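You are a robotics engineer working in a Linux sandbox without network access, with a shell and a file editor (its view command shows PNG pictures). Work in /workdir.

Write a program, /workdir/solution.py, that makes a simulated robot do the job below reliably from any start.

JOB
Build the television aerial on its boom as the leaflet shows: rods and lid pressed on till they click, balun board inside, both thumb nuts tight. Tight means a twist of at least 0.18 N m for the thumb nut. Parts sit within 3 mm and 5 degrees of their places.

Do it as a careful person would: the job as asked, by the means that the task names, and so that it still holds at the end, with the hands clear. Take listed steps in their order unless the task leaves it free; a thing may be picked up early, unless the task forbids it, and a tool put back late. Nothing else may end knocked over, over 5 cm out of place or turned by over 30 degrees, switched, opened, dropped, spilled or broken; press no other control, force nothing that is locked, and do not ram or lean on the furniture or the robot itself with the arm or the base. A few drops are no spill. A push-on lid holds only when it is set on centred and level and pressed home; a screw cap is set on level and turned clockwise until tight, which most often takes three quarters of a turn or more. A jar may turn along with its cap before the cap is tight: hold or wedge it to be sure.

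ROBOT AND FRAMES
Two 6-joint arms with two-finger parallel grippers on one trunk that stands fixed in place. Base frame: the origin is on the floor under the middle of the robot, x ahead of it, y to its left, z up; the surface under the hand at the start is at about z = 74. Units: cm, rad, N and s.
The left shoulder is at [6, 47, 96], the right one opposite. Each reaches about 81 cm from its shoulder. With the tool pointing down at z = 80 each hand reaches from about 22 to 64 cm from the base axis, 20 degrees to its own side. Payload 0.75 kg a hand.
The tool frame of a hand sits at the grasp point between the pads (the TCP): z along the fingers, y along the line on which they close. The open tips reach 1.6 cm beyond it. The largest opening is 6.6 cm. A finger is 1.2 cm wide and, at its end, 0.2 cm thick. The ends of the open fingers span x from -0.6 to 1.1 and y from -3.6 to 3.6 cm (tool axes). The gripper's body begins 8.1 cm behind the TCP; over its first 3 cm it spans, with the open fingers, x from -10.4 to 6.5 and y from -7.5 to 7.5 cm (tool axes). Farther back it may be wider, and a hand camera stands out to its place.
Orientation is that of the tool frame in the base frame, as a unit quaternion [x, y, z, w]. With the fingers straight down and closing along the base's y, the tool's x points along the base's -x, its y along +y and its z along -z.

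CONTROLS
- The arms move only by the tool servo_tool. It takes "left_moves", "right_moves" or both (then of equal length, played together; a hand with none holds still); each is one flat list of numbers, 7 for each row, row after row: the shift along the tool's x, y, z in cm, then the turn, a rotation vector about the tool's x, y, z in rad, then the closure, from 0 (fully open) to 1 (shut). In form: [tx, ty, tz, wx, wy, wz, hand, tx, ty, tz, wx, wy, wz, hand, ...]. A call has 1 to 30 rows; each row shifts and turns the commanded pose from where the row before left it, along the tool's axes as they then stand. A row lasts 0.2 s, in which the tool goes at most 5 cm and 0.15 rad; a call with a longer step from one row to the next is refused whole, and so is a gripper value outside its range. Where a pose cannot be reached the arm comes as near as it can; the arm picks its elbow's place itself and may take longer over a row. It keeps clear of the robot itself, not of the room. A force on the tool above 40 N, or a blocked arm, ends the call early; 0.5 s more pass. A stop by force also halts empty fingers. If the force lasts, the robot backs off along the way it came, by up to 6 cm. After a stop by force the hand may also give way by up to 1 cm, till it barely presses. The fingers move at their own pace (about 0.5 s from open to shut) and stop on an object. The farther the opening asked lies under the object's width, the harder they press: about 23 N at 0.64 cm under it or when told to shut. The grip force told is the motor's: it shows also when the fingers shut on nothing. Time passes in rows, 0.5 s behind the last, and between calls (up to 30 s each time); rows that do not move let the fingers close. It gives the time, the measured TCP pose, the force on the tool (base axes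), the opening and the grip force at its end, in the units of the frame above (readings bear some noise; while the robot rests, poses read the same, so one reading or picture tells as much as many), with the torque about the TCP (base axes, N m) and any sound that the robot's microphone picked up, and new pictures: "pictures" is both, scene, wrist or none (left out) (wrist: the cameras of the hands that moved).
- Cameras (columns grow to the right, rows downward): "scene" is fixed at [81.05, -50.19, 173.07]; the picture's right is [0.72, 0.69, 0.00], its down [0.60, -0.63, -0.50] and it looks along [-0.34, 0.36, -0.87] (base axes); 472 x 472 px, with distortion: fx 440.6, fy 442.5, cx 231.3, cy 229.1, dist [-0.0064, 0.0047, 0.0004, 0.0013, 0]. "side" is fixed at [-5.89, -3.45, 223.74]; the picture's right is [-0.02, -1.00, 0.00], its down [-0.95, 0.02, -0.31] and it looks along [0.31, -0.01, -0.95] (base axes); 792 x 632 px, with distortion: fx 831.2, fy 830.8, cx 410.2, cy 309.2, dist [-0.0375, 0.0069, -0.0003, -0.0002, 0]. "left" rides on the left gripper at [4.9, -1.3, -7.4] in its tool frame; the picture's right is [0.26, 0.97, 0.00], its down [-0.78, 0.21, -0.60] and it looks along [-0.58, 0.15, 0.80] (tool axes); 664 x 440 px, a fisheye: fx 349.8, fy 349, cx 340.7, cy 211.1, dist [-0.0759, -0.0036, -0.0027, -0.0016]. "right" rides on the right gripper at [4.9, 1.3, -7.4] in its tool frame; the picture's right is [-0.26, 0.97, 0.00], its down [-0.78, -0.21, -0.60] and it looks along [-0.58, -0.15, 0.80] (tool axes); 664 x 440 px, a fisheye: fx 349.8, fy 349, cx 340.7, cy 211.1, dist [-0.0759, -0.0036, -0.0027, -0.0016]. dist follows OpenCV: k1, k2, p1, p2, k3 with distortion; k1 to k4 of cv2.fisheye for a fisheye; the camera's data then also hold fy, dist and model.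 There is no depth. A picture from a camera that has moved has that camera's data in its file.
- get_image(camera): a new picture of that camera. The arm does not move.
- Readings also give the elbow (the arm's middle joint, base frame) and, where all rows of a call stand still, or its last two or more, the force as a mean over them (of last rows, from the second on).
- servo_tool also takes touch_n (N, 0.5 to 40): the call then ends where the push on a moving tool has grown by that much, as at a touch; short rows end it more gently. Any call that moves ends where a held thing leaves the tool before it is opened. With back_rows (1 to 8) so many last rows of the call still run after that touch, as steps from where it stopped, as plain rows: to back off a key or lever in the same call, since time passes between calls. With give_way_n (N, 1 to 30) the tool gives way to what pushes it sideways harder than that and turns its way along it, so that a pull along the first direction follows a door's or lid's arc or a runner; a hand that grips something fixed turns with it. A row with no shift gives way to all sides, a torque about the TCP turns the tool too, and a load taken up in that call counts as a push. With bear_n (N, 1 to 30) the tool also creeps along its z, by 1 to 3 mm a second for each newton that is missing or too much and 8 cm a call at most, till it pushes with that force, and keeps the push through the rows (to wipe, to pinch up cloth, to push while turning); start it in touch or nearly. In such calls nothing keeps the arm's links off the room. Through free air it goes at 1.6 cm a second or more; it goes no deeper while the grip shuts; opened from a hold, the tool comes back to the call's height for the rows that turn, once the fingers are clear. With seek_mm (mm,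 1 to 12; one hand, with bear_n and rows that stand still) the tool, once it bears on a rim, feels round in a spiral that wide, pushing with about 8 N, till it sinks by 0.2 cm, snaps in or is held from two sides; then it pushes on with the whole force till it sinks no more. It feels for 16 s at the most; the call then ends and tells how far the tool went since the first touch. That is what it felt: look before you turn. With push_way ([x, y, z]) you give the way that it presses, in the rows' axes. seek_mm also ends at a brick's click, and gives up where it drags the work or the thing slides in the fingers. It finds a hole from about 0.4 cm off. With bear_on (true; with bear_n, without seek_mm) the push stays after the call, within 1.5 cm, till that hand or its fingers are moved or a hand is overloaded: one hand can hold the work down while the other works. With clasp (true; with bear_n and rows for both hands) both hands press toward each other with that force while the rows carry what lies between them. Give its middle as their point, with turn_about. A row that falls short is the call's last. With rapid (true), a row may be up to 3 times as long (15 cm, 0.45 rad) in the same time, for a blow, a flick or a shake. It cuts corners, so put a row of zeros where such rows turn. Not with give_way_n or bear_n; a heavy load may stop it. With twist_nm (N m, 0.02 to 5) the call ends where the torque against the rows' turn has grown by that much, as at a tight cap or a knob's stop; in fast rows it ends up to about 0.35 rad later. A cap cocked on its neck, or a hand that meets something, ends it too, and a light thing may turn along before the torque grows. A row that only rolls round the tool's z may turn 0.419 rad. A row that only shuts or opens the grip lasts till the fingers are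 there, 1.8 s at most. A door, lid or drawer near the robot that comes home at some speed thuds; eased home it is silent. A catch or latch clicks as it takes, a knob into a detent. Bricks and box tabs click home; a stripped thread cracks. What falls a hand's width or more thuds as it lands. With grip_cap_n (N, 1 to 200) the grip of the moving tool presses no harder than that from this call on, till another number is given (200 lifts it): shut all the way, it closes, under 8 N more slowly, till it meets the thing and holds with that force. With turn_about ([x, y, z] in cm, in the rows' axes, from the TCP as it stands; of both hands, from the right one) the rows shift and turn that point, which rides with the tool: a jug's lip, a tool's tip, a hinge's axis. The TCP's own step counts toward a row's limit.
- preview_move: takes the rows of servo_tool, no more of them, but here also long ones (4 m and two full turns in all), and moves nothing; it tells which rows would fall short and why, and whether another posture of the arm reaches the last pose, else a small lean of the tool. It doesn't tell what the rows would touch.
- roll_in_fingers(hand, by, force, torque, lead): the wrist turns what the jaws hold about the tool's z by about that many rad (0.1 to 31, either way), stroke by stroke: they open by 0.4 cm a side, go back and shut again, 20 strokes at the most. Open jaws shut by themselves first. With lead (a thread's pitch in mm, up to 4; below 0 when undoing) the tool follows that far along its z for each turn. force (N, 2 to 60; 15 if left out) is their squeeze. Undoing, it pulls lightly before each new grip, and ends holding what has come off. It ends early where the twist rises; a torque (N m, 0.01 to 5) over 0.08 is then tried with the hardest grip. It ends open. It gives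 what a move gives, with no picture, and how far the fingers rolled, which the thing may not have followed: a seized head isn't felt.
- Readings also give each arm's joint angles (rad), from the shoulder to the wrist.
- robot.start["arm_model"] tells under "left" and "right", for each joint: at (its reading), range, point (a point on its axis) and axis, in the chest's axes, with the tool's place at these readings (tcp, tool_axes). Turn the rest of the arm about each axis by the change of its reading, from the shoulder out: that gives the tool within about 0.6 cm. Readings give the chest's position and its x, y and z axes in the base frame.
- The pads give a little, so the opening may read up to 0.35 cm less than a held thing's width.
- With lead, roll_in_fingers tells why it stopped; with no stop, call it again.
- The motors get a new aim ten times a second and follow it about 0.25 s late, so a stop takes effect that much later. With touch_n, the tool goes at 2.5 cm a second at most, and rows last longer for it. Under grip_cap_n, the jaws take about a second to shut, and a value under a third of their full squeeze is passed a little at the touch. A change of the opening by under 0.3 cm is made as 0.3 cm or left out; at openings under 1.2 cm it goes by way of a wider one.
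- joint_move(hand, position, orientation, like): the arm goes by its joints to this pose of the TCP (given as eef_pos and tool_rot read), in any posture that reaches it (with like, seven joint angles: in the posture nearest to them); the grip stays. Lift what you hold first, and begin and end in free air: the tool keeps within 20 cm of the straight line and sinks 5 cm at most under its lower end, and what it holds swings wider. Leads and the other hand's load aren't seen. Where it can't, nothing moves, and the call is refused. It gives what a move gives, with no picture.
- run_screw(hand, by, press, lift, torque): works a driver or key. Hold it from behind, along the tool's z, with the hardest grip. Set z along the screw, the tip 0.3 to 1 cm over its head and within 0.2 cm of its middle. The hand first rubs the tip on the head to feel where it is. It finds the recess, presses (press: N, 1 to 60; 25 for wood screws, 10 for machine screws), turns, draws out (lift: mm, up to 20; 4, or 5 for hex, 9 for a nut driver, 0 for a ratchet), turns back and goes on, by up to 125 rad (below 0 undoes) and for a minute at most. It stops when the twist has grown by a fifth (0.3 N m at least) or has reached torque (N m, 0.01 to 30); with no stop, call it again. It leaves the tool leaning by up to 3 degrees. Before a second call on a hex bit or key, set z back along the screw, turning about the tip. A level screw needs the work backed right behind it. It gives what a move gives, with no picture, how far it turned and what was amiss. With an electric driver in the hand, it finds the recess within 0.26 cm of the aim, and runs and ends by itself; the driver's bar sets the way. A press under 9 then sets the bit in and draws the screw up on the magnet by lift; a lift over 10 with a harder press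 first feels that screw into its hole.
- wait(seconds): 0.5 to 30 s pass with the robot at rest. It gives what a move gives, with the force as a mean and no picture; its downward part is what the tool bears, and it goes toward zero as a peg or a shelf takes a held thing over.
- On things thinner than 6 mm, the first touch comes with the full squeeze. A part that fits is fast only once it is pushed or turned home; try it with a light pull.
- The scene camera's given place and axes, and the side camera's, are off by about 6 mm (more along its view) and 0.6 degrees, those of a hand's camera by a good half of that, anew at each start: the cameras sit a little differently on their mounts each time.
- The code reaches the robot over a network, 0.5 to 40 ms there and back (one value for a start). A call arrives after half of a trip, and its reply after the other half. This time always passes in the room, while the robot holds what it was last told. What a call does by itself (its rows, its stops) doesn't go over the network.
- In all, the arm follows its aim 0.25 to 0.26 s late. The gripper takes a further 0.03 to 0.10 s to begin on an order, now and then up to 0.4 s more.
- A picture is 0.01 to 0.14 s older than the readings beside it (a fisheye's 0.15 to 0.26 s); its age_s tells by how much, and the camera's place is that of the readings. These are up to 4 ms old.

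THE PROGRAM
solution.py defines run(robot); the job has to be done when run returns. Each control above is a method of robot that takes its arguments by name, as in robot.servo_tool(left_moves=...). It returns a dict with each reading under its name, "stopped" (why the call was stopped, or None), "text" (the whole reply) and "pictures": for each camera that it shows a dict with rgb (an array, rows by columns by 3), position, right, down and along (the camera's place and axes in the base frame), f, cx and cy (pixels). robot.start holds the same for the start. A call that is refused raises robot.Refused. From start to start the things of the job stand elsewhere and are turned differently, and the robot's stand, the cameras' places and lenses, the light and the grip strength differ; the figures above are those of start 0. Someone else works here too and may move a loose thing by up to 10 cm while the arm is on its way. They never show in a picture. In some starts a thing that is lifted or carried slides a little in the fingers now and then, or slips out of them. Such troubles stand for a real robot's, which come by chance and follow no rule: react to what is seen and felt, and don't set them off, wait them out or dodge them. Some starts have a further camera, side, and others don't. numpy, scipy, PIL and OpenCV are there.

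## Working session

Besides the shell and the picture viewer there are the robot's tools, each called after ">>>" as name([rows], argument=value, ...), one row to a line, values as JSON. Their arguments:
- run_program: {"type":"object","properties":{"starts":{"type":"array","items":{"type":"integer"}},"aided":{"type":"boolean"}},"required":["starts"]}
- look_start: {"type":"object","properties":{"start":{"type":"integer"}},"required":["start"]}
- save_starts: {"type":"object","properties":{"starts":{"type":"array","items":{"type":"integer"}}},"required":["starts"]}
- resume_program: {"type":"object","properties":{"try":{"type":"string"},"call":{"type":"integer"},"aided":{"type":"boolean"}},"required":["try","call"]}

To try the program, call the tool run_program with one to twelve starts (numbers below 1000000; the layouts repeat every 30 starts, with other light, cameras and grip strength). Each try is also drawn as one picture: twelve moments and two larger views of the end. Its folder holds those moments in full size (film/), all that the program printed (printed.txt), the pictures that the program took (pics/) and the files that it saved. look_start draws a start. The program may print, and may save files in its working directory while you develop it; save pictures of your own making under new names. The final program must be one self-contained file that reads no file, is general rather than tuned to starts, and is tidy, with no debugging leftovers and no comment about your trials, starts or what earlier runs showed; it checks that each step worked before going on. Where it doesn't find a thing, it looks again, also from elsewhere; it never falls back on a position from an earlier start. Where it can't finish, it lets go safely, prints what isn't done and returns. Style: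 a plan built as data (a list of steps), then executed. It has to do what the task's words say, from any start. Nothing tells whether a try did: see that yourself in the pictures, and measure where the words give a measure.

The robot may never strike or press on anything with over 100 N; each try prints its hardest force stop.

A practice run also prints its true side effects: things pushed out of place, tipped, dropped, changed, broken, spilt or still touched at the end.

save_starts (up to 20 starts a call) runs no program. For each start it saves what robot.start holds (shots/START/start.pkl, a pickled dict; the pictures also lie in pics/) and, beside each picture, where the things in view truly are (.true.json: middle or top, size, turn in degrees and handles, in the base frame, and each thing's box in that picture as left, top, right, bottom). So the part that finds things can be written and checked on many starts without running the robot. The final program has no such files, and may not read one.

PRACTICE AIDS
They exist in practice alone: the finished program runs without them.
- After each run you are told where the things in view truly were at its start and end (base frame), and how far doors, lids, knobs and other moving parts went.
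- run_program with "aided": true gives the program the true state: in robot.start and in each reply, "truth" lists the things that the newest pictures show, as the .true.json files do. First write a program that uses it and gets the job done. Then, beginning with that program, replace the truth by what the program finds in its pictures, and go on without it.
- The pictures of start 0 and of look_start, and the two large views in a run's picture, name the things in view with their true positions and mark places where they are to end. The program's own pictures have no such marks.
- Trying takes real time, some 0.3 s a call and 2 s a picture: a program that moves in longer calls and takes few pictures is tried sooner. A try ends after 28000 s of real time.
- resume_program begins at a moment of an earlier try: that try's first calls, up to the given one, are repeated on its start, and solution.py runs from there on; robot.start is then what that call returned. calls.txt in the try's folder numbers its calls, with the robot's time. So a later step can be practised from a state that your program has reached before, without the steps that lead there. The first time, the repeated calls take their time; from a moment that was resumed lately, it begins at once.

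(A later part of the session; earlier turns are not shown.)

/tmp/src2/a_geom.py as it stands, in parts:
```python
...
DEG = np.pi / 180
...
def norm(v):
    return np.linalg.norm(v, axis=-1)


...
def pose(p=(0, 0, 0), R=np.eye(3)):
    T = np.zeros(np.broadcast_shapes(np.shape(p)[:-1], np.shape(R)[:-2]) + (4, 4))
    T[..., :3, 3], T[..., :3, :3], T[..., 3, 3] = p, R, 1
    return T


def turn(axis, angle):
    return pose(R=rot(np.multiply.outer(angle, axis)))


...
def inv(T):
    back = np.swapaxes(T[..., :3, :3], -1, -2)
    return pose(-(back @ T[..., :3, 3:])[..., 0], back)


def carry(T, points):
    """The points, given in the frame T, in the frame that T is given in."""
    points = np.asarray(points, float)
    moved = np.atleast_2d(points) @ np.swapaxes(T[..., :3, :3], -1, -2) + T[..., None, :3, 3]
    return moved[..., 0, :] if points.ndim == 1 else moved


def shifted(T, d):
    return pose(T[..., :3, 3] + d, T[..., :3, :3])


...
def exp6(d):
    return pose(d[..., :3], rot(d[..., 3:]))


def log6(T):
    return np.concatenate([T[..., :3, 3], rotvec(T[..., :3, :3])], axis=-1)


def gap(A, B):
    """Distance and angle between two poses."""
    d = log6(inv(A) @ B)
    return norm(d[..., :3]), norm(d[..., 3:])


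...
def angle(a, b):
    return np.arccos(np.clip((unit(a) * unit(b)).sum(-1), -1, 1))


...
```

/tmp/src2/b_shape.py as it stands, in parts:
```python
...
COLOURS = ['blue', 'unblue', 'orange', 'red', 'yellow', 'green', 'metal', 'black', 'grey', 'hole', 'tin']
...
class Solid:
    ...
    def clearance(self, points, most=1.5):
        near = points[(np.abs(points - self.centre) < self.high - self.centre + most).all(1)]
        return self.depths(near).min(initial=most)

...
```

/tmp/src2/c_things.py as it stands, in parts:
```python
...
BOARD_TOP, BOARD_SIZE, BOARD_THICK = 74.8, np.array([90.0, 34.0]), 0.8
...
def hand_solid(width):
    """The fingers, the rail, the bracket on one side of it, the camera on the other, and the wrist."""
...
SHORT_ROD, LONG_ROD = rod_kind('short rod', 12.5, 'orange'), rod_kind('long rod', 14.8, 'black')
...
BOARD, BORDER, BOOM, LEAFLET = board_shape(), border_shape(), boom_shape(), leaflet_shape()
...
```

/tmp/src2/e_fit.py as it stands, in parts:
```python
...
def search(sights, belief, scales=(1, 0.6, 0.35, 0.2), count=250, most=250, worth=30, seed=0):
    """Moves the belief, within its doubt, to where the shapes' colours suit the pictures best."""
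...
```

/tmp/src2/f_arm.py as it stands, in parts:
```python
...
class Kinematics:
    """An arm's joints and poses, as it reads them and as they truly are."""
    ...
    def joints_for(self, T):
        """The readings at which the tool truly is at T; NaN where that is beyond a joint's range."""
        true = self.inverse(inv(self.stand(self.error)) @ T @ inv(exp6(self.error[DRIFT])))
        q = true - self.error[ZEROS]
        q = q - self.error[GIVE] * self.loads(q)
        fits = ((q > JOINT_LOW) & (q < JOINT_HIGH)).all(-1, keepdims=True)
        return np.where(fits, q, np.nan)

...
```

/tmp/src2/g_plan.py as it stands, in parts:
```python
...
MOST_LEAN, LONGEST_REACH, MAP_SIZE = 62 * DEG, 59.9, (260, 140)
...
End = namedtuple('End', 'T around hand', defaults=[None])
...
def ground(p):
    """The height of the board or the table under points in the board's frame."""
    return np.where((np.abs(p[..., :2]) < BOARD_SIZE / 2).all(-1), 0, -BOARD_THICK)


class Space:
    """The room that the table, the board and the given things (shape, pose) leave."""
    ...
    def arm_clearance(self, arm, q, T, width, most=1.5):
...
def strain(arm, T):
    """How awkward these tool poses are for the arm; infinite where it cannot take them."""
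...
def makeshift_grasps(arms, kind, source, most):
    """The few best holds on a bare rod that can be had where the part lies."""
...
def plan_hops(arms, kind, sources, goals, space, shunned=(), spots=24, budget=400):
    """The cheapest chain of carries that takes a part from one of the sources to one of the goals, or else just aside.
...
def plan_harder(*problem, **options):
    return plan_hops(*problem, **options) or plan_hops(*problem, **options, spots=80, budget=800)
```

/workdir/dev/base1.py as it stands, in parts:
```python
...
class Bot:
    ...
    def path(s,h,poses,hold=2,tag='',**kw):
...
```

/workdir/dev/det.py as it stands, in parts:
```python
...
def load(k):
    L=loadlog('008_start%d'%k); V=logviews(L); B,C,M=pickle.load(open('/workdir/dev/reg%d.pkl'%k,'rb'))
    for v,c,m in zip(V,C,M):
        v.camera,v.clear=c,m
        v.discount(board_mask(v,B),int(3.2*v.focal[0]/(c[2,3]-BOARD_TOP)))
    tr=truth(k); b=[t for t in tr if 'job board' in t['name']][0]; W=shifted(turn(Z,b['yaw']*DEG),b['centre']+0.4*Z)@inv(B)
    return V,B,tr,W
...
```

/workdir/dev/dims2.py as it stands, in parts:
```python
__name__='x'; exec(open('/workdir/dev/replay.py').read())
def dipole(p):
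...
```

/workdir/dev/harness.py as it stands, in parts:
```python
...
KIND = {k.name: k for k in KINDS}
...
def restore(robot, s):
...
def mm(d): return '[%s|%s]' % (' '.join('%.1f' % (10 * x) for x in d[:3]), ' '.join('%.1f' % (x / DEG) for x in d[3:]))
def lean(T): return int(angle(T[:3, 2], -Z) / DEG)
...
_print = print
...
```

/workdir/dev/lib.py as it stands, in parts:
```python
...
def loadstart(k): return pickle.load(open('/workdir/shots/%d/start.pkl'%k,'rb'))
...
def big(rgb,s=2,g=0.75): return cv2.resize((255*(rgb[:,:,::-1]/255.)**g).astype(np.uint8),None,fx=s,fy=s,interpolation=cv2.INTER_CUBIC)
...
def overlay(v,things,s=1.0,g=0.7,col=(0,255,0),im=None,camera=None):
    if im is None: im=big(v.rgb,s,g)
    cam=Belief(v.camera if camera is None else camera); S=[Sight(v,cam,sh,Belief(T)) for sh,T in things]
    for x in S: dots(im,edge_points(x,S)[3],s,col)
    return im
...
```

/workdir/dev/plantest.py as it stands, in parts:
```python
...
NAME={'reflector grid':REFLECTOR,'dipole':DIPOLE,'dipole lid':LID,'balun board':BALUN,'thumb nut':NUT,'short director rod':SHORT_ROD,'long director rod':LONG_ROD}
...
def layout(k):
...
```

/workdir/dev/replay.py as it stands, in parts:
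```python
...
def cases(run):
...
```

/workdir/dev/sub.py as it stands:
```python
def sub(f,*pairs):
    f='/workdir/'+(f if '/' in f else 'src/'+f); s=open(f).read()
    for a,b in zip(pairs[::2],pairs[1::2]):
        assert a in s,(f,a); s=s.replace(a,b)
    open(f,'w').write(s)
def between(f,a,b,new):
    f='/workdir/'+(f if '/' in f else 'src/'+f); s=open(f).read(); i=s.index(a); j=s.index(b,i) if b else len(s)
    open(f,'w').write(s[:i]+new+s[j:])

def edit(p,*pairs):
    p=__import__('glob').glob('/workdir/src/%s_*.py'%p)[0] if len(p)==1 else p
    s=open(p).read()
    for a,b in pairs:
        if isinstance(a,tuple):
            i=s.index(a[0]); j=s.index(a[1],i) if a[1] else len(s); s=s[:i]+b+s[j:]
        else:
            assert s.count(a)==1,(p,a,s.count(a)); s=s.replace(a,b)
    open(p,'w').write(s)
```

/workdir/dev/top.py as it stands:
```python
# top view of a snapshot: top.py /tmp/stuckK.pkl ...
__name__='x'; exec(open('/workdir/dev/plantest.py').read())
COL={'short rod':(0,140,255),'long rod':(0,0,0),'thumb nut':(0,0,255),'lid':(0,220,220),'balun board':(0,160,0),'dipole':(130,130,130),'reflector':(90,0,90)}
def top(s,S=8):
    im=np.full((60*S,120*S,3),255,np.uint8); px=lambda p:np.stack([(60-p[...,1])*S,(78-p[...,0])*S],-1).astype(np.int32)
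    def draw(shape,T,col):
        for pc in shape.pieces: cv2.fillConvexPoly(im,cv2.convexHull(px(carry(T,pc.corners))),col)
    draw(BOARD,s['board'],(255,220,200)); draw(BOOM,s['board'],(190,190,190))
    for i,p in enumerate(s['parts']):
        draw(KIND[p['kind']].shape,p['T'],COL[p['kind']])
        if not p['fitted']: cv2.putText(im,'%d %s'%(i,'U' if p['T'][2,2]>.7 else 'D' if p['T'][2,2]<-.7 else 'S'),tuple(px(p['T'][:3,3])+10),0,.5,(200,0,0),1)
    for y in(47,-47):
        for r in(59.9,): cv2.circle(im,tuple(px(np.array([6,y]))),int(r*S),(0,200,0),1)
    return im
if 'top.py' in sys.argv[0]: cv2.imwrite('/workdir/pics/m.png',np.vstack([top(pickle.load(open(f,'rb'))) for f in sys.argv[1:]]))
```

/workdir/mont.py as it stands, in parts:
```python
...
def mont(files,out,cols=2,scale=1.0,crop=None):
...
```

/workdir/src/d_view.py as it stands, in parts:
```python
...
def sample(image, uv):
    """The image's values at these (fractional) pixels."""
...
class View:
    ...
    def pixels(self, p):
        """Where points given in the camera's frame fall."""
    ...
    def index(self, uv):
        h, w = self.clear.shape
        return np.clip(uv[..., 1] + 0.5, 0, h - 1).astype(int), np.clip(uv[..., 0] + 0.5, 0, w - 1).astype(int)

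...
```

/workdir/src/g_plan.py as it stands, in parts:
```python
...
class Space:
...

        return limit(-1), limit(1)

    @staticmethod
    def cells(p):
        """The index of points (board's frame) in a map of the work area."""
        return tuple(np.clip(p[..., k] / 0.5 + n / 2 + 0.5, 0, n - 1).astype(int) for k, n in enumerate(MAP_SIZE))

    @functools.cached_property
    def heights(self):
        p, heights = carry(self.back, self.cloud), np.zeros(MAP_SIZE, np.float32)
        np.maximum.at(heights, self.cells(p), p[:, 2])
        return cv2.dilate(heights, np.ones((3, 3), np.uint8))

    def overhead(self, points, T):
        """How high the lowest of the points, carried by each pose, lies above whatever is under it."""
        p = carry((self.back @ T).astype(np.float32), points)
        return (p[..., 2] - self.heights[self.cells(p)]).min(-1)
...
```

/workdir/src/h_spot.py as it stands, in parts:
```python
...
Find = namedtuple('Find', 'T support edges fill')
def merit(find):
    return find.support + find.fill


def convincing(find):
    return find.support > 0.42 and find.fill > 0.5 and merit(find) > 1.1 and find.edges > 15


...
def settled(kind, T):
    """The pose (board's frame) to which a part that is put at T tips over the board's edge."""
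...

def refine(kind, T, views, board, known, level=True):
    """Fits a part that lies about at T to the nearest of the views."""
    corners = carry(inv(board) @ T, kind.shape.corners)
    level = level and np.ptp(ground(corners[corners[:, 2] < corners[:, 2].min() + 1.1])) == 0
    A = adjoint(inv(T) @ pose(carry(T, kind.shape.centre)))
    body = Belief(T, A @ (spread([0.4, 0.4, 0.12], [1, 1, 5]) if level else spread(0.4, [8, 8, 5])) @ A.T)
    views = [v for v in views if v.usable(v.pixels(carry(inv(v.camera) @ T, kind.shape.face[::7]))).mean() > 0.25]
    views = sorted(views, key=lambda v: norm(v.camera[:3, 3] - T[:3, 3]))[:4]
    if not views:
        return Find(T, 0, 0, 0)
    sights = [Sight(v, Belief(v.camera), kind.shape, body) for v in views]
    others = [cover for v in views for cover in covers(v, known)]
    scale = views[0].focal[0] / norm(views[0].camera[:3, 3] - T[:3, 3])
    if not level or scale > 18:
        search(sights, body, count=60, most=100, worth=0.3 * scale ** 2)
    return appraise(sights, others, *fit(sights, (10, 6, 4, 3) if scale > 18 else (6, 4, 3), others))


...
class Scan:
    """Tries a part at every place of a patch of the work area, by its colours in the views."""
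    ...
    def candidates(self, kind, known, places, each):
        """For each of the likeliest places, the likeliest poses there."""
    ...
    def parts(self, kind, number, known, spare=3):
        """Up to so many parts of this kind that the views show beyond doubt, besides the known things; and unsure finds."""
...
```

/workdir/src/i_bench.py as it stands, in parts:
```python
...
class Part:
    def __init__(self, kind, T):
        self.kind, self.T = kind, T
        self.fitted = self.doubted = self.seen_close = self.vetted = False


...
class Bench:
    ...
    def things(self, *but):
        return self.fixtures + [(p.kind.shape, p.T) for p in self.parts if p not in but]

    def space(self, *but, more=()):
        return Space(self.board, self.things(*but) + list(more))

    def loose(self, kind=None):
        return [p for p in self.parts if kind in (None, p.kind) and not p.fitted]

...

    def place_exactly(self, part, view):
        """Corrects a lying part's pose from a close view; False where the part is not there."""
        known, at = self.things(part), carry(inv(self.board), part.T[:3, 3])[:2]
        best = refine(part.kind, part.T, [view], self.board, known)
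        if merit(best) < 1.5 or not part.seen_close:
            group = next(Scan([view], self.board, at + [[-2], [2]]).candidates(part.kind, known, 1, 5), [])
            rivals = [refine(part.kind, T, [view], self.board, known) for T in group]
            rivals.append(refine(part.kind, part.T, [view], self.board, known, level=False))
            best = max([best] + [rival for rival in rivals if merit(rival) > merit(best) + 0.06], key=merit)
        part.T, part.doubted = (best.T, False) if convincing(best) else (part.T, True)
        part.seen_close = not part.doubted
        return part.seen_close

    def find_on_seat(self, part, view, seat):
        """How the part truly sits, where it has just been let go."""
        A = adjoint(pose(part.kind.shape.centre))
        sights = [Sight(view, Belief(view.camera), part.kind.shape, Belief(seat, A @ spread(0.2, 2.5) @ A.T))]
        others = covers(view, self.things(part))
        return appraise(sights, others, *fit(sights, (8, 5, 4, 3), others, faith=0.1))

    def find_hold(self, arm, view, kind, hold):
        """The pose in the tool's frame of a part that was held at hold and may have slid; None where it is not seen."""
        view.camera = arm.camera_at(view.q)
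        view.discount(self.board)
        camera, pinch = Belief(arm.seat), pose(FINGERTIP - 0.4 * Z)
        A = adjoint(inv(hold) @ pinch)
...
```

View /workdir/pics/m.png

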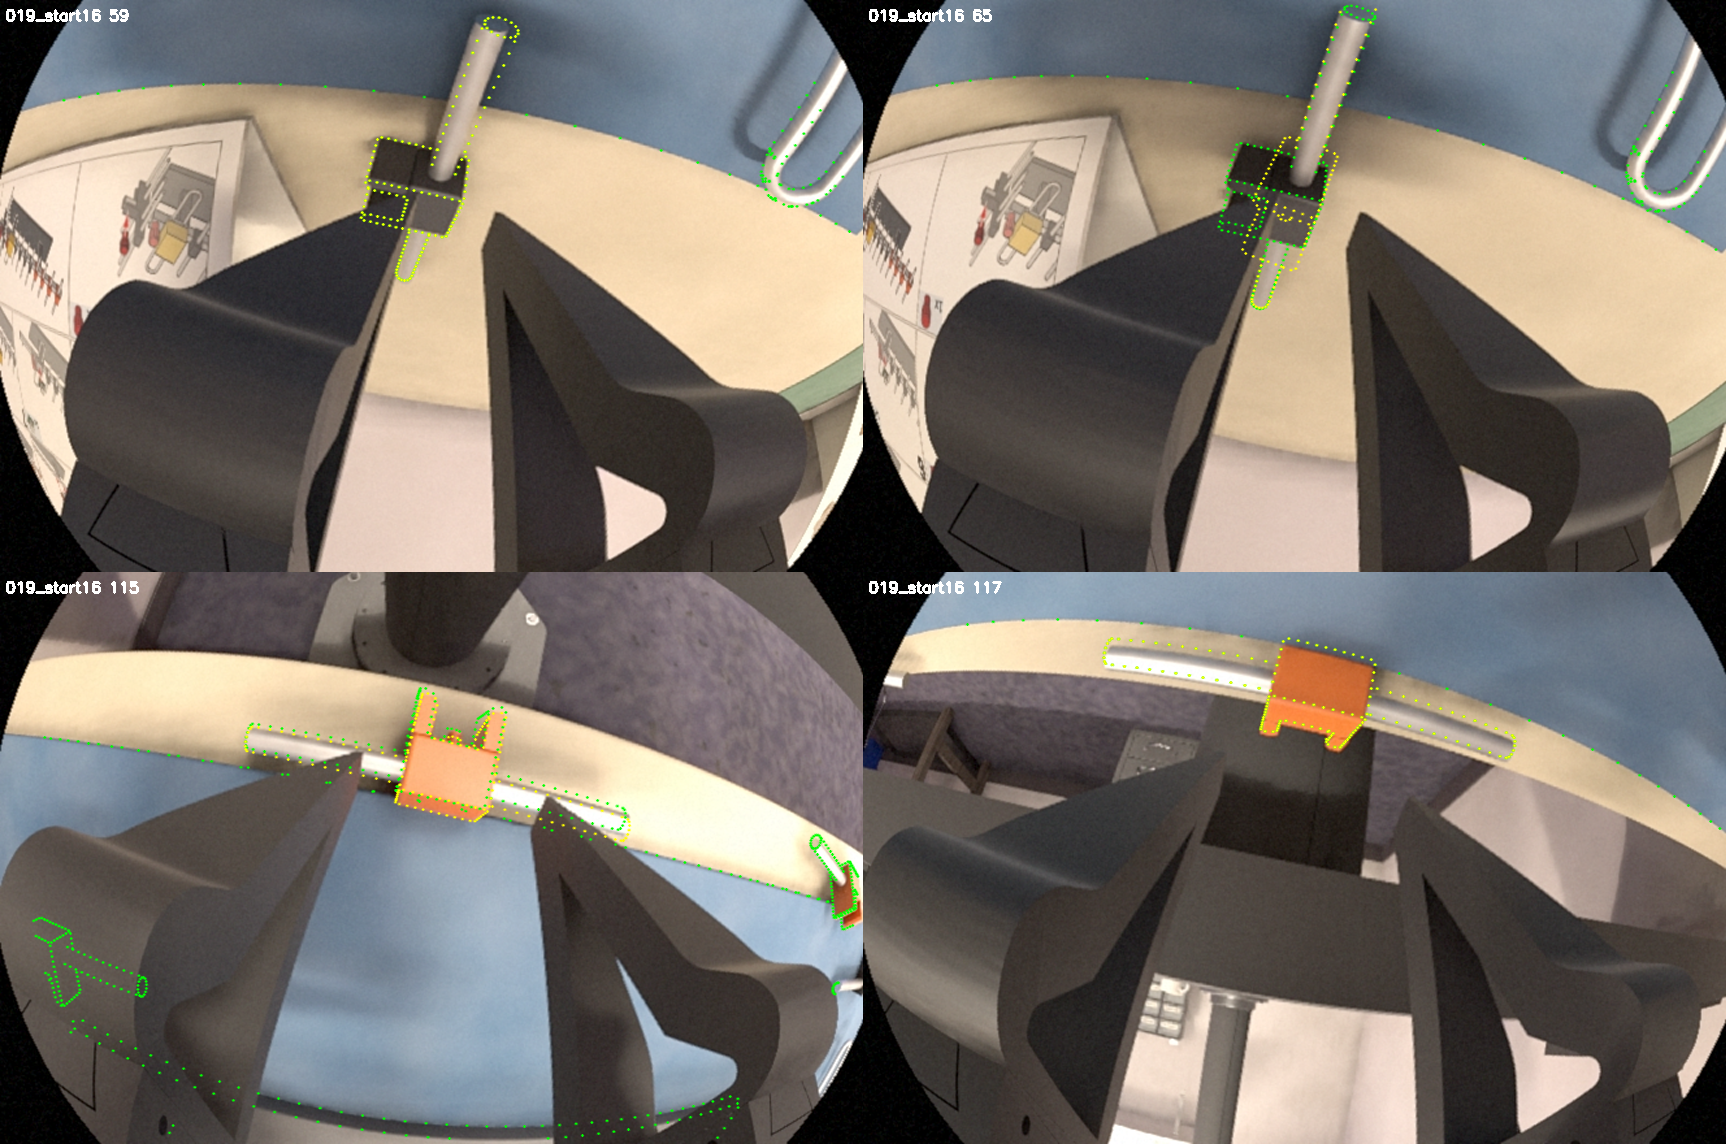

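```bash
cd /workdir && export OMP_NUM_THREADS=1 && cat > /tmp/w.py <<'E'
__name__='x'; exec(open('/workdir/dev/replay.py').read())
ims=[]
for i,N,v,arm,bench,said in cases('019_start16'):
    if i not in (59,65,117): continue
    kind=KIND[N['part'][0]]; part=min(bench.loose(kind),key=lambda p:gap(p.T,N['part'][1])[0]); known=bench.things(part)
    row=[big(v.rgb,1)[:260,150:500]]+[cv2.cvtColor((255*v.suits[COLOURS.index(c)].astype(float)).astype(np.uint8),8)[:260,150:500] for c in('metal','black' if kind is LONG_ROD else 'orange')]
    for level in (True,False):
        f=refine(kind,part.T,[v],bench.board,known,level); _print(i,level,mm(log6(inv(part.T)@f.T)),np.round(f[1:],2))
        row.append(overlay(v,[(kind.shape,f.T)],1)[:260,150:500])
    ims+=row
    uv=v.pixels(carry(inv(v.camera)@part.T,[[0,4,2.3],[0,-4,2.3],[0,6,2.3],[0,-6,2.3]])); _print(uv.round().tolist(),cv2.cvtColor(sample(v.rgb,uv)[None].astype(np.float32)/255,cv2.COLOR_RGB2HSV))
    if i==117: break
mont(ims,'/workdir/pics/m.png',5)
E
python3 /tmp/w.py
```

```text
59 True [1.6 -1.4 0.0|1.5 -0.2 -0.2] [  0.49 100.87   0.54]
59 False [2.5 -3.9 0.0|-1.1 1.1 -2.5] [  0.81 100.28   0.58]
[[356.0, 91.0], [319.0, 187.0], [372.0, 52.0], [314.0, 201.0]] [[[24.88  0.21  0.75]
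  [27.69  0.22  0.71]
  [24.    0.21  0.76]
  [26.34  0.22  0.72]]]
65 True [3.5 -2.3 0.7|2.0 -4.0 2.6] [ 0.56 99.41  0.6 ]
65 False [3.5 -2.3 0.7|2.0 -4.0 2.6] [ 0.56 99.41  0.6 ]
[[354.0, 86.0], [314.0, 202.0], [369.0, 43.0], [308.0, 220.0]] [[[25.71  0.19  0.73]
  [25.95  0.22  0.67]
  [28.33  0.19  0.75]
  [30.81  0.22  0.66]]]
117 True [-0.8 0.1 -2.4|0.3 -9.6 -4.1] [  0.36 138.45   0.81]
117 False [-0.8 0.1 -2.4|0.3 -9.6 -4.1] [  0.36 138.45   0.81]
[[244.0, 67.0], [450.0, 117.0], [195.0, 61.0], [491.0, 132.0]] [[[24.    0.12  0.65]
  [20.    0.14  0.49]
  [24.    0.1   0.62]
  [20.    0.15  0.54]]]
```

View /workdir/pics/m.png

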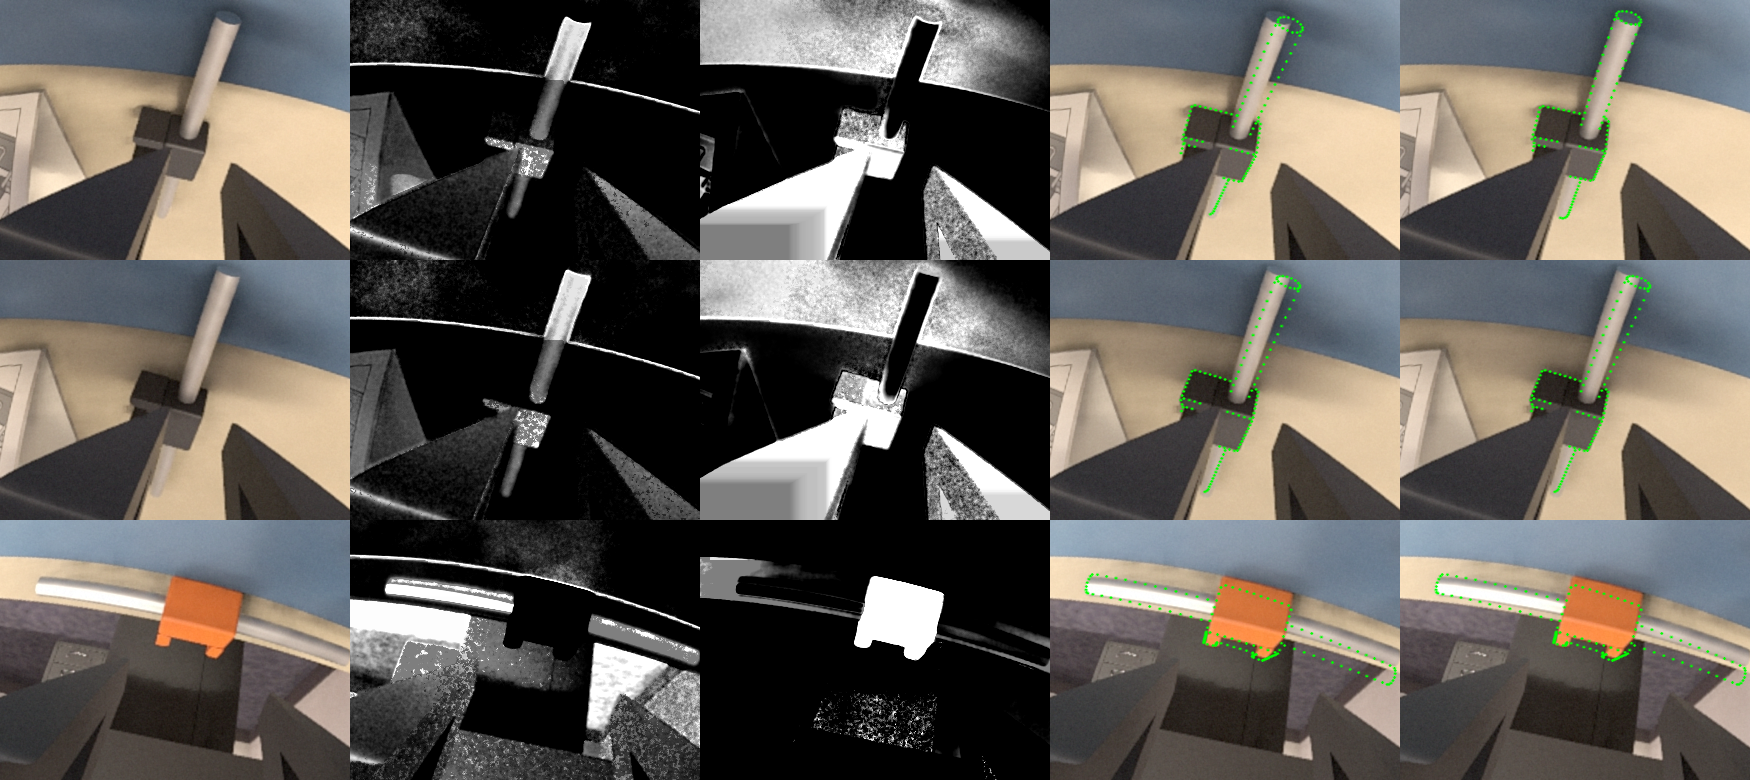

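```bash
cd /workdir && export OMP_NUM_THREADS=1 && ls runs; cat dev/det2.py; cat > dev/bex.py <<'E'
# bex.py N RUN... : close-look benchmark with perturbed priors
__name__='x'; exec(open('/workdir/dev/replay.py').read())
import copy
def err(kind,A,B):
    c=kind.shape.centre; tw=B@turn(Z,np.arange(0,360,1 if kind.folds>2 else 360/kind.folds)*DEG); return norm(carry(A,c)-carry(B,c)),gap(A,tw)[1].min()
REF=pickle.load(open('/tmp/ref.pkl','rb')) if os.path.exists('/tmp/ref.pkl') else {}
n=bad=0; t=0
for run in sys.argv[2:]:
    for i,N,v,arm,bench,said in cases(run):
        if 'part' not in N: continue
        kind=KIND[N['part'][0]]; part=min(bench.loose(kind),key=lambda p:gap(p.T,N['part'][1])[0]); known=bench.things(part); rnd=np.random.default_rng(i); C=pose(kind.shape.centre)
        if (run,i) not in REF:
            f=max((refine(kind,T,[v],bench.board,known) for T in(part.T,N['part'][1])),key=merit)
            if merit(f)<1.6: f=max([f]+[refine(kind,part.T@C@exp6(rnd.normal(size=6)*[.25,.25,.25,.07,.12,.07])@inv(C),[v],bench.board,known,False) for _ in range(40)],key=merit)
            REF[run,i]=tuple(f); pickle.dump(REF,open('/tmp/ref.pkl','wb'))
        ref=Find(*REF[run,i]); out=[]; rnd=np.random.default_rng(i)
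        if not convincing(ref): _print(run,i,kind.name,'no reference',np.round(ref[1:],2)); continue
        off=(np.abs(carry(inv(bench.board)@ref.T,kind.shape.corners)[:,:2])>BOARD_SIZE/2).any()
        for k in range(int(sys.argv[1])*(3 if off else 1)):
            P=pose(carry(ref.T,kind.shape.centre)); T=P@exp6(rnd.normal(size=6)*([.3,.3,.2,.12,.12,.07] if off else [.3,.3,.05,.01,.01,.07]))@inv(P)@ref.T
            part.T,part.seen_close=T,False; t0=time.time(); ok=bench.place_exactly(part,v); t+=time.time()-t0; e=err(kind,part.T,ref.T); n+=1
            if not ok or e[0]>.2 or e[1]>6*DEG: bad+=1; out.append('%s %.1f %.0f'%(ok,10*e[0],e[1]/DEG))
        if out: _print(run,i,kind.name,'off' if off else '',np.round(ref[1:],2),out,flush=True)
_print('bad',bad,'of',n,'time %.2f'%(t/n))
E
timeout 570 python3 dev/bex.py 1 019_start16 019_start2 019_start10 019_start12
```

```text
002_start1
004_start0
005_start0
006_start0
007_start0
007_start3
007_start6
007_start7
008_start0
008_start3
008_start6
008_start7
009_start0
010_start11
011_start11
012_start11
013_start1
013_start11
014_start0
015_start0
016_start0
016_start4
017_start4
018_start4
019_start10
019_start12
019_start16
019_start2
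__name__='x'; exec(open('/workdir/dev/plantest.py').read())
WANT={REFLECTOR:1,DIPOLE:1,LID:1,BALUN:1,NUT:2,SHORT_ROD:4,LONG_ROD:4}
def survey_of(run,n=6):
    L=loadlog(run); S=L[0]['r']; bench=Bench(S['pictures']['scene']); B=bench.board; views=[]
    class R: start=S
    for s in('left','right'):
        arm=Arm(R,s); W=[]
        for e in L[1:]:
            if s in (e['r'].get('pictures') or {}) and len(W)<n and (run[:3]=='008' or not any('view' in x for x in e['notes'])):
                arm.take(e['r']); v=View(e['r']['pictures'][s]); v.q,v.opening=arm.q,arm.width; W.append(v)
        bench.calibrate(arm,W); views+=W
    return bench,views
if sys.argv[0].endswith('det2.py'):
  for run in sys.argv[1:]:
    k=int(glob.glob('/workdir/runs/%s*'%run)[0].split('start')[1]); t=time.time(); bench,views=survey_of(run); B=bench.board
    t1=time.time(); bench.take_stock(views,WANT); print(k,'t %.1f %.1f'%(t1-t,time.time()-t1),len(bench.parts))
    B0,P=layout(k); W=B0@inv(B)
    for kind,T,_ in P:
        c=lambda T:carry(T,kind.shape.centre); p=min((p for p in bench.parts if p.kind is kind),key=lambda p:norm(c(T)-c(W@p.T)),default=None)
        d=99 if p is None else norm(c(W@p.T)-c(T)); a=0 if p is None else min(gap(W@p.T@turn(Z,2*np.pi*i/kind.folds),T)[1] for i in range(kind.folds))
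        if d>0.3 or a>6*DEG and (kind is not NUT or abs(T[2,2]-p.T[2,2])>.3):
            f=refine(kind,inv(W)@T,views,B,bench.things(p if d<2 else None)); print('  %-12s'%kind.name,carry(inv(B0)@T,kind.shape.centre).round(),'%.2f %3.0f'%(d,a/DEG),'at truth: sup %.2f fill %.2f n %d'%(f.support,f.fill,f.edges))
    mont([overlay(v,bench.things()[1:],0.75) for v in views],'/workdir/pics/m.png',4)
019_start16 65 long rod off [  0.88 100.31   0.67] ['True 3.2 2', 'True 3.1 2']
019_start16 124 short rod off [  0.96 144.89   0.82] ['True 4.6 12', 'False 6.1 7']
019_start16 159 short rod no reference [  0.27 133.53   0.26]
019_start16 322 long rod off [  0.9  128.23   0.79] ['True 2.3 1']
019_start2 125 short rod off [  0.83 115.57   0.94] ['True 2.2 6']
019_start2 508 long rod off [  0.85 184.71   0.83] ['True 3.5 19']
019_start2 787 lid off [  0.99 118.62   0.98] ['True 3.6 12']
019_start10 249 long rod  [  0.92 120.78   0.73] ['True 4.3 4']
019_start10 363 long rod off [  0.9  129.69   0.96] ['True 0.5 13']
019_start10 438 dipole off [  0.93 335.46   0.96] ['True 1.2 7', 'True 2.5 18']
019_start10 674 reflector  [  0.71 271.47   0.89] ['True 2.3 2']
bad 13 of 198 time 0.16
```

```bash
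cd /workdir && export OMP_NUM_THREADS=1 && python3 - <<'E'
import sys; sys.path.append('/workdir/dev')
from sub import edit
edit('h',('''def refine(kind, T, views, board, known, level=True):
    """Fits a part that lies about at T to the nearest of the views."""''','''def refine(kind, T, views, board, known, level=True, jolt=None):
    """Fits a part that lies about at T to the nearest of the views; a jolt (in shares of the doubt) sets where it begins."""'''),
('''    if not level or scale > 18:
        search(''','''    if jolt is not None:
        body.T = T @ exp6(np.linalg.cholesky(body.covariance) @ jolt)
    elif not level or scale > 18:
        search('''))
edit('c',('''    @functools.cached_property
    def cores''','''    def twin(self, T, like):
        """Of the poses in which the part looks as at T, the one that is turned least from like."""
        twins = T @ turn(Z, np.arange(0, 360, 1 if self.folds > 2 else 360 / self.folds) * DEG)
        return twins[gap(like, twins)[1].argmin()]

    @functools.cached_property
    def cores'''))
edit('i',(('    def place_exactly','    def find_on_seat'),'''    def place_exactly(self, part, view):
        """Corrects a lying part's pose from a close view; False where the part is not there."""
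        kind, known, at = part.kind, self.things(part), carry(inv(self.board), part.T[:3, 3])[:2]

        def attempt(T, **options):
            find = refine(kind, T, [view], self.board, known, **options)
            return find._replace(T=kind.twin(find.T, part.T))

        def likelihood(find):
            far, turned = gap(part.T @ pose(kind.shape.centre), find.T @ pose(kind.shape.centre))
            return merit(find) - 0.05 * min(far, 2) - 0.12 * min(turned, 1)

        group = next(Scan([view], self.board, at + [[-2], [2]]).candidates(kind, known, 1, 5), [])
        best = max((attempt(T) for T in [part.T] + group), key=likelihood)
        for k, jolt in enumerate(0.7 * np.random.default_rng(0).normal(size=(40, 6))):
            if merit(best) > 1.85 - 0.02 * k and k > 3:
                break
            level = k % 4 < 2
            rival = attempt(attempt(part.T if k % 2 else best.T, level=level, jolt=jolt).T, level=level, jolt=np.zeros(6))
            if likelihood(rival) > likelihood(best) + (0.005 if level else 0.05):
                best = rival
        part.T, part.doubted = (best.T, False) if convincing(best) else (part.T, True)
        return not part.doubted

'''),('self.fitted = self.doubted = self.seen_close = self.vetted','self.fitted = self.doubted = self.vetted'))
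E
timeout 570 python3 dev/bex.py 1 019_start16 019_start2 019_start10 019_start12
```

```text
019_start16 65 long rod off [  0.88 100.31   0.67] ['True 3.2 2']
019_start16 159 short rod no reference [  0.27 133.53   0.26]
019_start16 213 short rod off [  0.89 160.66   0.77] ['True 0.6 8']
019_start16 322 long rod off [  0.9  128.23   0.79] ['True 2.4 1']
019_start2 450 long rod  [  0.73 121.96   0.9 ] ['True 2.1 2']
019_start2 787 lid off [  0.99 118.62   0.98] ['True 3.6 12']
019_start2 856 reflector  [  0.69 278.09   0.91] ['True 2.3 0']
019_start2 894 thumb nut off [ 0.91 49.07  0.75] ['True 3.3 10']
019_start10 674 reflector  [  0.71 271.47   0.89] ['True 3.3 3']
bad 8 of 198 time 0.31
```

```bash
cd /workdir && export OMP_NUM_THREADS=1 && ls /tmp/stuck*; python3 dev/top.py /tmp/stuck4.pkl /tmp/stuck23.pkl /tmp/stuck17.pkl
```

```text
/tmp/stuck10.pkl
/tmp/stuck15.pkl
/tmp/stuck16.pkl
/tmp/stuck17.pkl
/tmp/stuck20.pkl
/tmp/stuck23.pkl
/tmp/stuck4.pkl
```

View /workdir/pics/m.png

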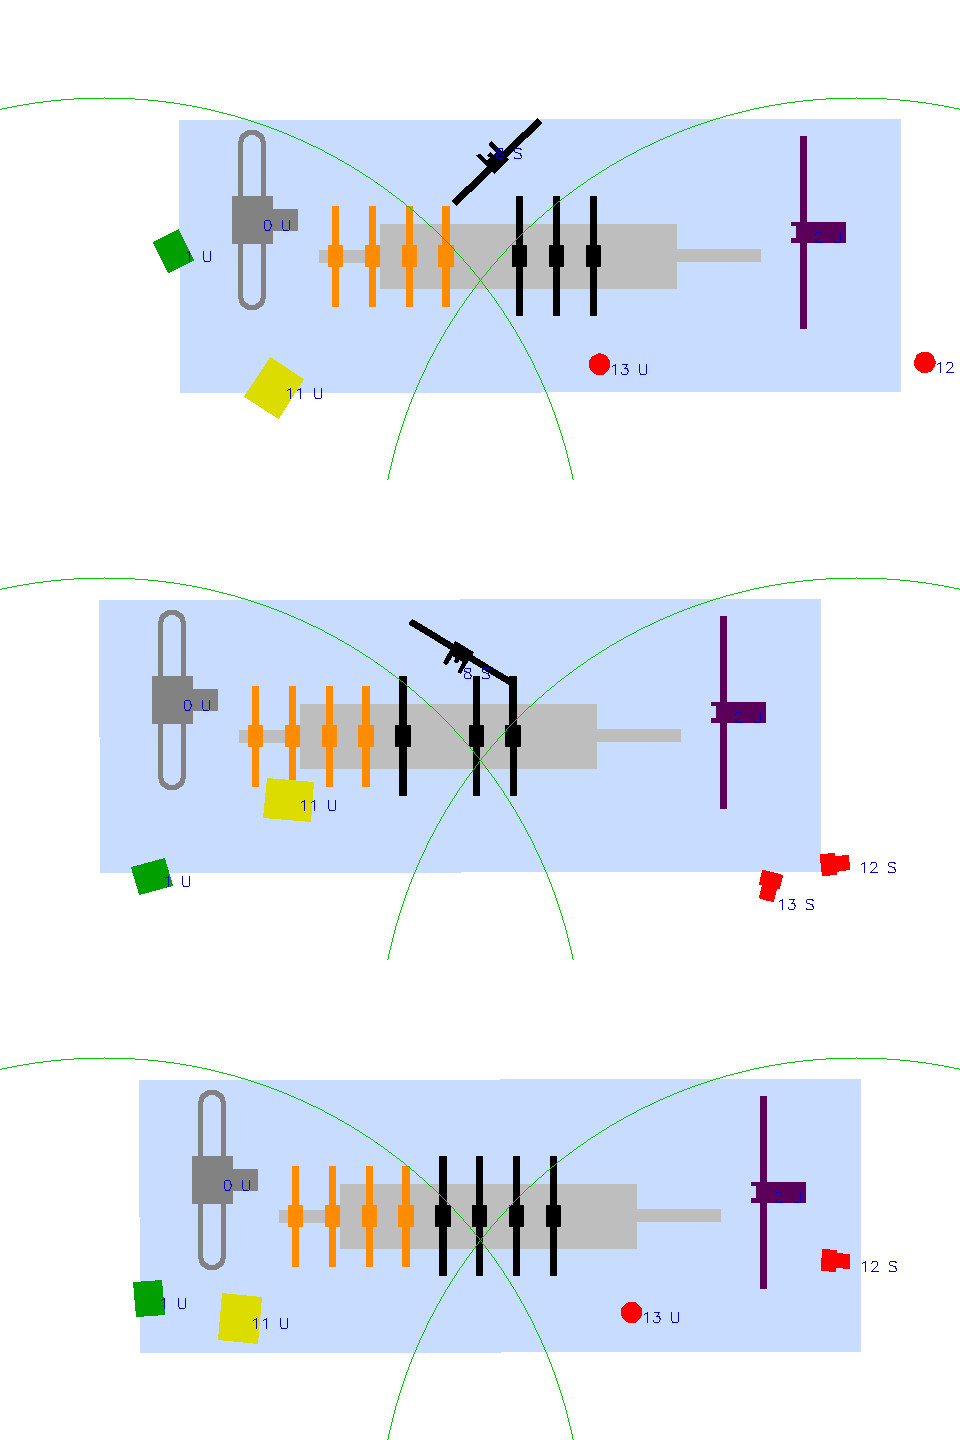

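```bash
cd /workdir && export OMP_NUM_THREADS=1 && cat dev/why.py; cat > /tmp/w.py <<'E'
__name__='x'; exec(open('/workdir/dev/plantest.py').read())
for k in (4,23):
    s=pickle.load(open('/tmp/stuck%d.pkl'%k,'rb')); b=restore(None,s); bench=b.bench; part=bench.parts[8]; kind=part.kind
    _print(k,part.T[:3,3],part.T[:3,:3].round(2).tolist(),carry(inv(bench.board),bench.fixtures[1][1][:3,3]))
    bench.parts=[p for p in bench.parts if not p.fitted]; around=bench.space(part)
    for arm in b.arms:
        G=kind.grasps; T=part.T@np.array([g.T for g in G]); st=strain(arm,T); ok=np.isfinite(st)&(angle(T[:,:3,2],-Z)<MOST_LEAN); rows=[]
        for i in np.flatnonzero(ok):
            g=G[i]; q=arm.joints_for(T[i]); h=hand_solid(g.opening); p=carry(inv(bench.board)@T[i],h.corners)
            rows.append((round(around.arm_clearance(arm,q,T[i],g.opening),2),lean(T[i]),g.width,round(g.penalty,1),'floor %.1f'%((p[:,2]-ground(p)).min()+.15),['%.1f'%h.clearance(carry(inv(T[i])@P,sh.cloud)) for sh,P in bench.fixtures]))
        _print(arm.side,len(rows)); [_print('  ',r) for r in sorted(rows,reverse=True)[:6]]
        m=makeshift_grasps([arm],kind,End(part.T,around),24); _print(' makeshift',[(lean(part.T@g.T),round(g.skew/DEG),g.opening) for g in m])
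    r=plan_harder(b.arms,kind,[End(part.T,around)],[],around); _print(r and len(r.hops))
E
python3 /tmp/w.py
```

```text
__name__='x'; exec(open('/workdir/dev/plantest.py').read())
import collections
def why(kind,P,sp,arms):
    out={}
    for arm in arms:
        why=collections.Counter(); near=-9
        TT=P@np.array([g.T for g in kind.grasps]); ok=np.isfinite(strain(arm,TT))&(angle(TT[:,:3,2],-Z)<MOST_LEAN)
        for g,T in zip([g for g,o in zip(kind.grasps,ok) if o],TT[ok]):
            q=arm.joints_for(T); h=hand_solid(g.opening); c=carry(sp.back@T,h.corners)
            if (c[:,2]-ground(c)).min()<0.05: why['gnd']+=1; continue
            if sp.clearance(h,T)<0.2:
                d=h.depths((sp.cloud-T[:3,3])@T[:3,:3]); why['p%d'%d.min(0).argmin() if d.min()<0.2 else 'leaflet']+=1; near=max(near,sp.clearance(h,T)); continue
            if sp.arm_clearance(arm,q,T,g.opening)<0.2: why['forearm']+=1; continue
            if sp.way_out(arm,T@pose(-2.5*Z),g.opening) is None: why['leave']+=1; continue
            if sp.way_out(arm,T,g.width,(kind.shape,inv(g.T))) is None: why['leave2']+=1; continue
            why['ok']+=1
        if why: out[arm.side[0]]=dict(why,near=round(float(near),1))
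    return out
for a in sys.argv[1:]:
    k,x,y=map(int,a.split(',')); B,parts=layout(k); S=loadstart(k); arms=[Kinematics(S,s) for s in('left','right')]
    p=min(parts,key=lambda p:norm(p[1][:2,3]-[x,y])); kind,P=p[:2]
    sp=Space(B,[(BOOM,B)]+[(o[0].shape,o[1]) for o in parts if o is not p])
    print(k,kind.name,carry(inv(B)@P,kind.shape.centre).round(1),'up',P[:3,2].round(1),'rod',P[:2,1].round(1),why(kind,P,sp,arms))
4 [59.41 -0.52 75.7 ] [[-0.0, 0.69, -0.72], [-0.0, -0.72, -0.69], [-1.0, 0.0, 0.0]] [ 4.9 22.3 -0.8]
left 65
   (np.float64(0.17), 33, 0.8, np.float64(3.5), 'floor 0.2', ['0.4', '1.5'])
   (np.float64(-0.01), 41, 0.8, np.float64(5.9), 'floor -0.0', ['0.5', '1.5'])
   (np.float64(-0.04), 48, 0.8, np.float64(5.9), 'floor -0.0', ['0.0', '1.5'])
   (np.float64(-0.04), 48, 0.8, np.float64(3.9), 'floor -0.0', ['0.5', '1.5'])
   (np.float64(-0.1), 56, 0.8, np.float64(3.9), 'floor -0.0', ['-0.1', '1.5'])
   (np.float64(-0.31), 33, 0.8, np.float64(5.5), 'floor 0.2', ['-0.3', '1.5'])
 makeshift []
right 106
   (np.float64(0.43), 40, 2.6, 1, 'floor 1.0', ['0.4', '1.5'])
   (np.float64(0.15), 29, 0.8, np.float64(5.9), 'floor 0.2', ['1.5', '1.5'])
   (np.float64(0.15), 29, 0.8, np.float64(5.9), 'floor 0.2', ['1.2', '1.5'])
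   (np.float64(0.15), 29, 0.8, np.float64(3.9), 'floor 0.2', ['1.5', '1.5'])
   (np.float64(0.15), 29, 0.8, np.float64(3.9), 'floor 0.2', ['0.4', '1.5'])
   (np.float64(0.08), 31, 0.8, np.float64(5.9), 'floor 0.1', ['1.5', '1.5'])
 makeshift []
None
23 [54.47  3.5  75.7 ] [[0.0, 0.52, 0.86], [-0.0, 0.86, -0.52], [-1.0, 0.0, 0.0]] [-6.4 21.5 -0.8]
left 127
   (np.float64(0.15), 30, 0.8, np.float64(5.9), 'floor 0.2', ['0.5', '1.5'])
   (np.float64(0.09), 30, 0.8, np.float64(5.9), 'floor 0.2', ['0.1', '1.5'])
   (np.float64(0.08), 31, 0.8, np.float64(5.9), 'floor 0.1', ['1.2', '1.5'])
   (np.float64(0.08), 31, 0.8, np.float64(5.9), 'floor 0.1', ['0.8', '1.5'])
   (np.float64(0.08), 31, 0.8, np.float64(5.9), 'floor 0.1', ['0.2', '1.5'])
   (np.float64(0.08), 31, 0.8, np.float64(3.9), 'floor 0.1', ['0.5', '1.5'])
 makeshift [(39, 36, 4.0)]
right 67
   (np.float64(0.17), 33, 0.8, np.float64(5.5), 'floor 0.2', ['0.4', '1.5'])
   (np.float64(-0.04), 56, 0.8, np.float64(3.9), 'floor -0.0', ['0.1', '1.5'])
   (np.float64(-0.04), 48, 0.8, np.float64(5.9), 'floor -0.0', ['0.6', '1.5'])
   (np.float64(-0.04), 48, 0.8, np.float64(3.9), 'floor -0.0', ['0.1', '1.5'])
   (np.float64(-0.04), 19, 0.8, np.float64(5.0), 'floor 0.5', ['-0.0', '1.5'])
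   (np.float64(-0.32), 42, 0.8, np.float64(3.5), 'floor 0.1', ['-0.3', '1.5'])
 makeshift []
None
```

```bash
cd /workdir && export OMP_NUM_THREADS=1 && cat > dev/cover.py <<'E'
# cover.py N : share of random lying poses behind the boom that can be picked
__name__='x'; exec(open('/workdir/dev/plantest.py').read())
rnd=np.random.default_rng(0); S=loadstart(0); arms=[Kinematics(S,s) for s in('left','right')]; bad=[]; n=0; t=time.time()
LAY=[layout(k) for k in range(30)]
if len(sys.argv)>2:
    for name in NAME.values():
        P=np.array([p[1][:3,3] for B,ps in LAY for p in ps if p[0] is name]); _print(name.name,P.min(0),P.max(0),'far centre',[p[:2].round().tolist() for p in P if p[0]>50 and abs(p[1])<15])
    _print(np.array([B[:3,3] for B,_ in LAY]).min(0),np.array([B[:3,3] for B,_ in LAY]).max(0))
while n<int(sys.argv[1]):
    B=LAY[rnd.integers(30)][0]; kind=[LONG_ROD,SHORT_ROD][rnd.integers(4)==0]; r=rnd.choice(3,p=[.15,.7,.15]); p=np.array([rnd.uniform(-18,18),rnd.uniform(5,19),0])
    T=B@settled(kind,shifted(turn(Z,rnd.uniform(0,7))@kind.rests[r],p)); sp=Space(B,[(BOOM,B),(LEAFLET,B@pose([0,22,-.8]))])
    if min(sh.clearance(carry(inv(P)@T,kind.shape.cloud)) for sh,P in[(BOOM,B),(LEAFLET,B@pose([0,22,-.8]))])<.1: continue
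    n+=1; c=plan_hops(arms,kind,[End(T,sp)],[],sp)
    if not c: bad.append((kind.name[0],int(r),T[:2,3].round().tolist(),int(p[1]),int(np.arctan2(T[1,1],T[0,1])/DEG%180)))
_print(len(bad),'of',n,'%.0f s'%(time.time()-t)); [_print(b) for b in sorted(bad)]
E
timeout 550 python3 dev/cover.py 200 v
```

```text
reflector [ 43.83 -45.4   74.8 ] [ 54.  -30.4  74.8] far centre []
dipole [49.81 23.5  74.8 ] [60.59 39.8  74.8 ] far centre []
lid [28.7 -1.  74.8] [50.1 48.7 74.8] far centre []
balun board [28.4  6.2 74.8] [51.8 48.7 74.8] far centre []
thumb nut [ 24.26 -60.54  74.81] [56.17  4.56 77.4 ] far centre []
short rod [ 25.97 -60.1   74.8 ] [52.79 27.74 77.5 ] far centre []
long rod [ 47.55 -55.67  74.8 ] [68.63 30.26 77.1 ] far centre [[59.0, -4.0], [60.0, 4.0], [56.0, -4.0], [53.0, -4.0], [60.0, -10.0], [60.0, 12.0], [59.0, -1.0], [60.0, 12.0], [54.0, 12.0], [62.0, 12.0], [65.0, 12.0], [65.0, -6.0], [56.0, -7.0], [61.0, 1.0], [54.0, -12.0], [51.0, -6.0], [57.0, 9.0], [57.0, -7.0], [54.0, 13.0], [60.0, -6.0], [63.0, 11.0], [52.0, 10.0], [60.0, 4.0], [53.0, -0.0], [60.0, -0.0], [60.0, 12.0], [52.0, -1.0], [64.0, 13.0], [56.0, -5.0], [60.0, 8.0], [60.0, -14.0], [53.0, 2.0], [52.0, 3.0], [60.0, -6.0], [54.0, 3.0], [56.0, -14.0], [60.0, 14.0], [60.0, -6.0], [58.0, 13.0], [58.0, -6.0], [53.0, 13.0], [56.0, -9.0], [59.0, 5.0], [59.0, 5.0], [56.0, 14.0]]
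[ 46.  -12.5  74.8] [51.   2.5 74.8]Traceback (most recent call last):
  File "/workdir/dev/cover.py", line 10, in <module>
    B=LAY[rnd.integers(30)][0]; kind=[LONG_ROD,SHORT_ROD][rnd.integers(4)==0]; r=rnd.choice(3,p=[.15,.7,.15]); p=np.array([rnd.uniform(-18,18),rnd.uniform(5,19),0])
                                     ~~~~~~~~~~~~~~~~~~~~^^^^^^^^^^^^^^^^^^^^
TypeError: list indices must be integers or slices, not numpy.bool
```

```bash
cd /workdir && export OMP_NUM_THREADS=1 && sed -i 's/\[rnd.integers(4)==0\]/[int(rnd.integers(6)==0)]/' dev/cover.py && timeout 550 python3 dev/cover.py 200
```

```text
22 of 200 168 s
('l', 0, [52.0, -15.0], 6, 10)
('l', 0, [52.0, 8.0], 5, 168)
('l', 1, [54.0, 1.0], 9, 43)
('l', 1, [56.0, 1.0], 10, 159)
('l', 1, [60.0, 3.0], 14, 5)
('l', 1, [61.0, 0.0], 16, 95)
('l', 1, [61.0, 0.0], 16, 103)
('l', 1, [62.0, 3.0], 17, 89)
('l', 1, [62.0, 8.0], 17, 106)
('l', 1, [63.0, -3.0], 15, 96)
('l', 1, [63.0, 2.0], 15, 78)
('l', 1, [64.0, -1.0], 16, 93)
('l', 1, [66.0, 1.0], 17, 95)
('l', 2, [61.0, 6.0], 14, 149)
('l', 2, [62.0, -14.0], 16, 49)
('l', 2, [64.0, -11.0], 18, 73)
('l', 2, [70.0, 2.0], 18, 82)
('s', 1, [55.0, 1.0], 10, 37)
('s', 1, [58.0, 2.0], 14, 109)
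('s', 1, [65.0, 4.0], 16, 80)
('s', 1, [65.0, 9.0], 17, 120)
('s', 2, [60.0, -2.0], 13, 15)
```

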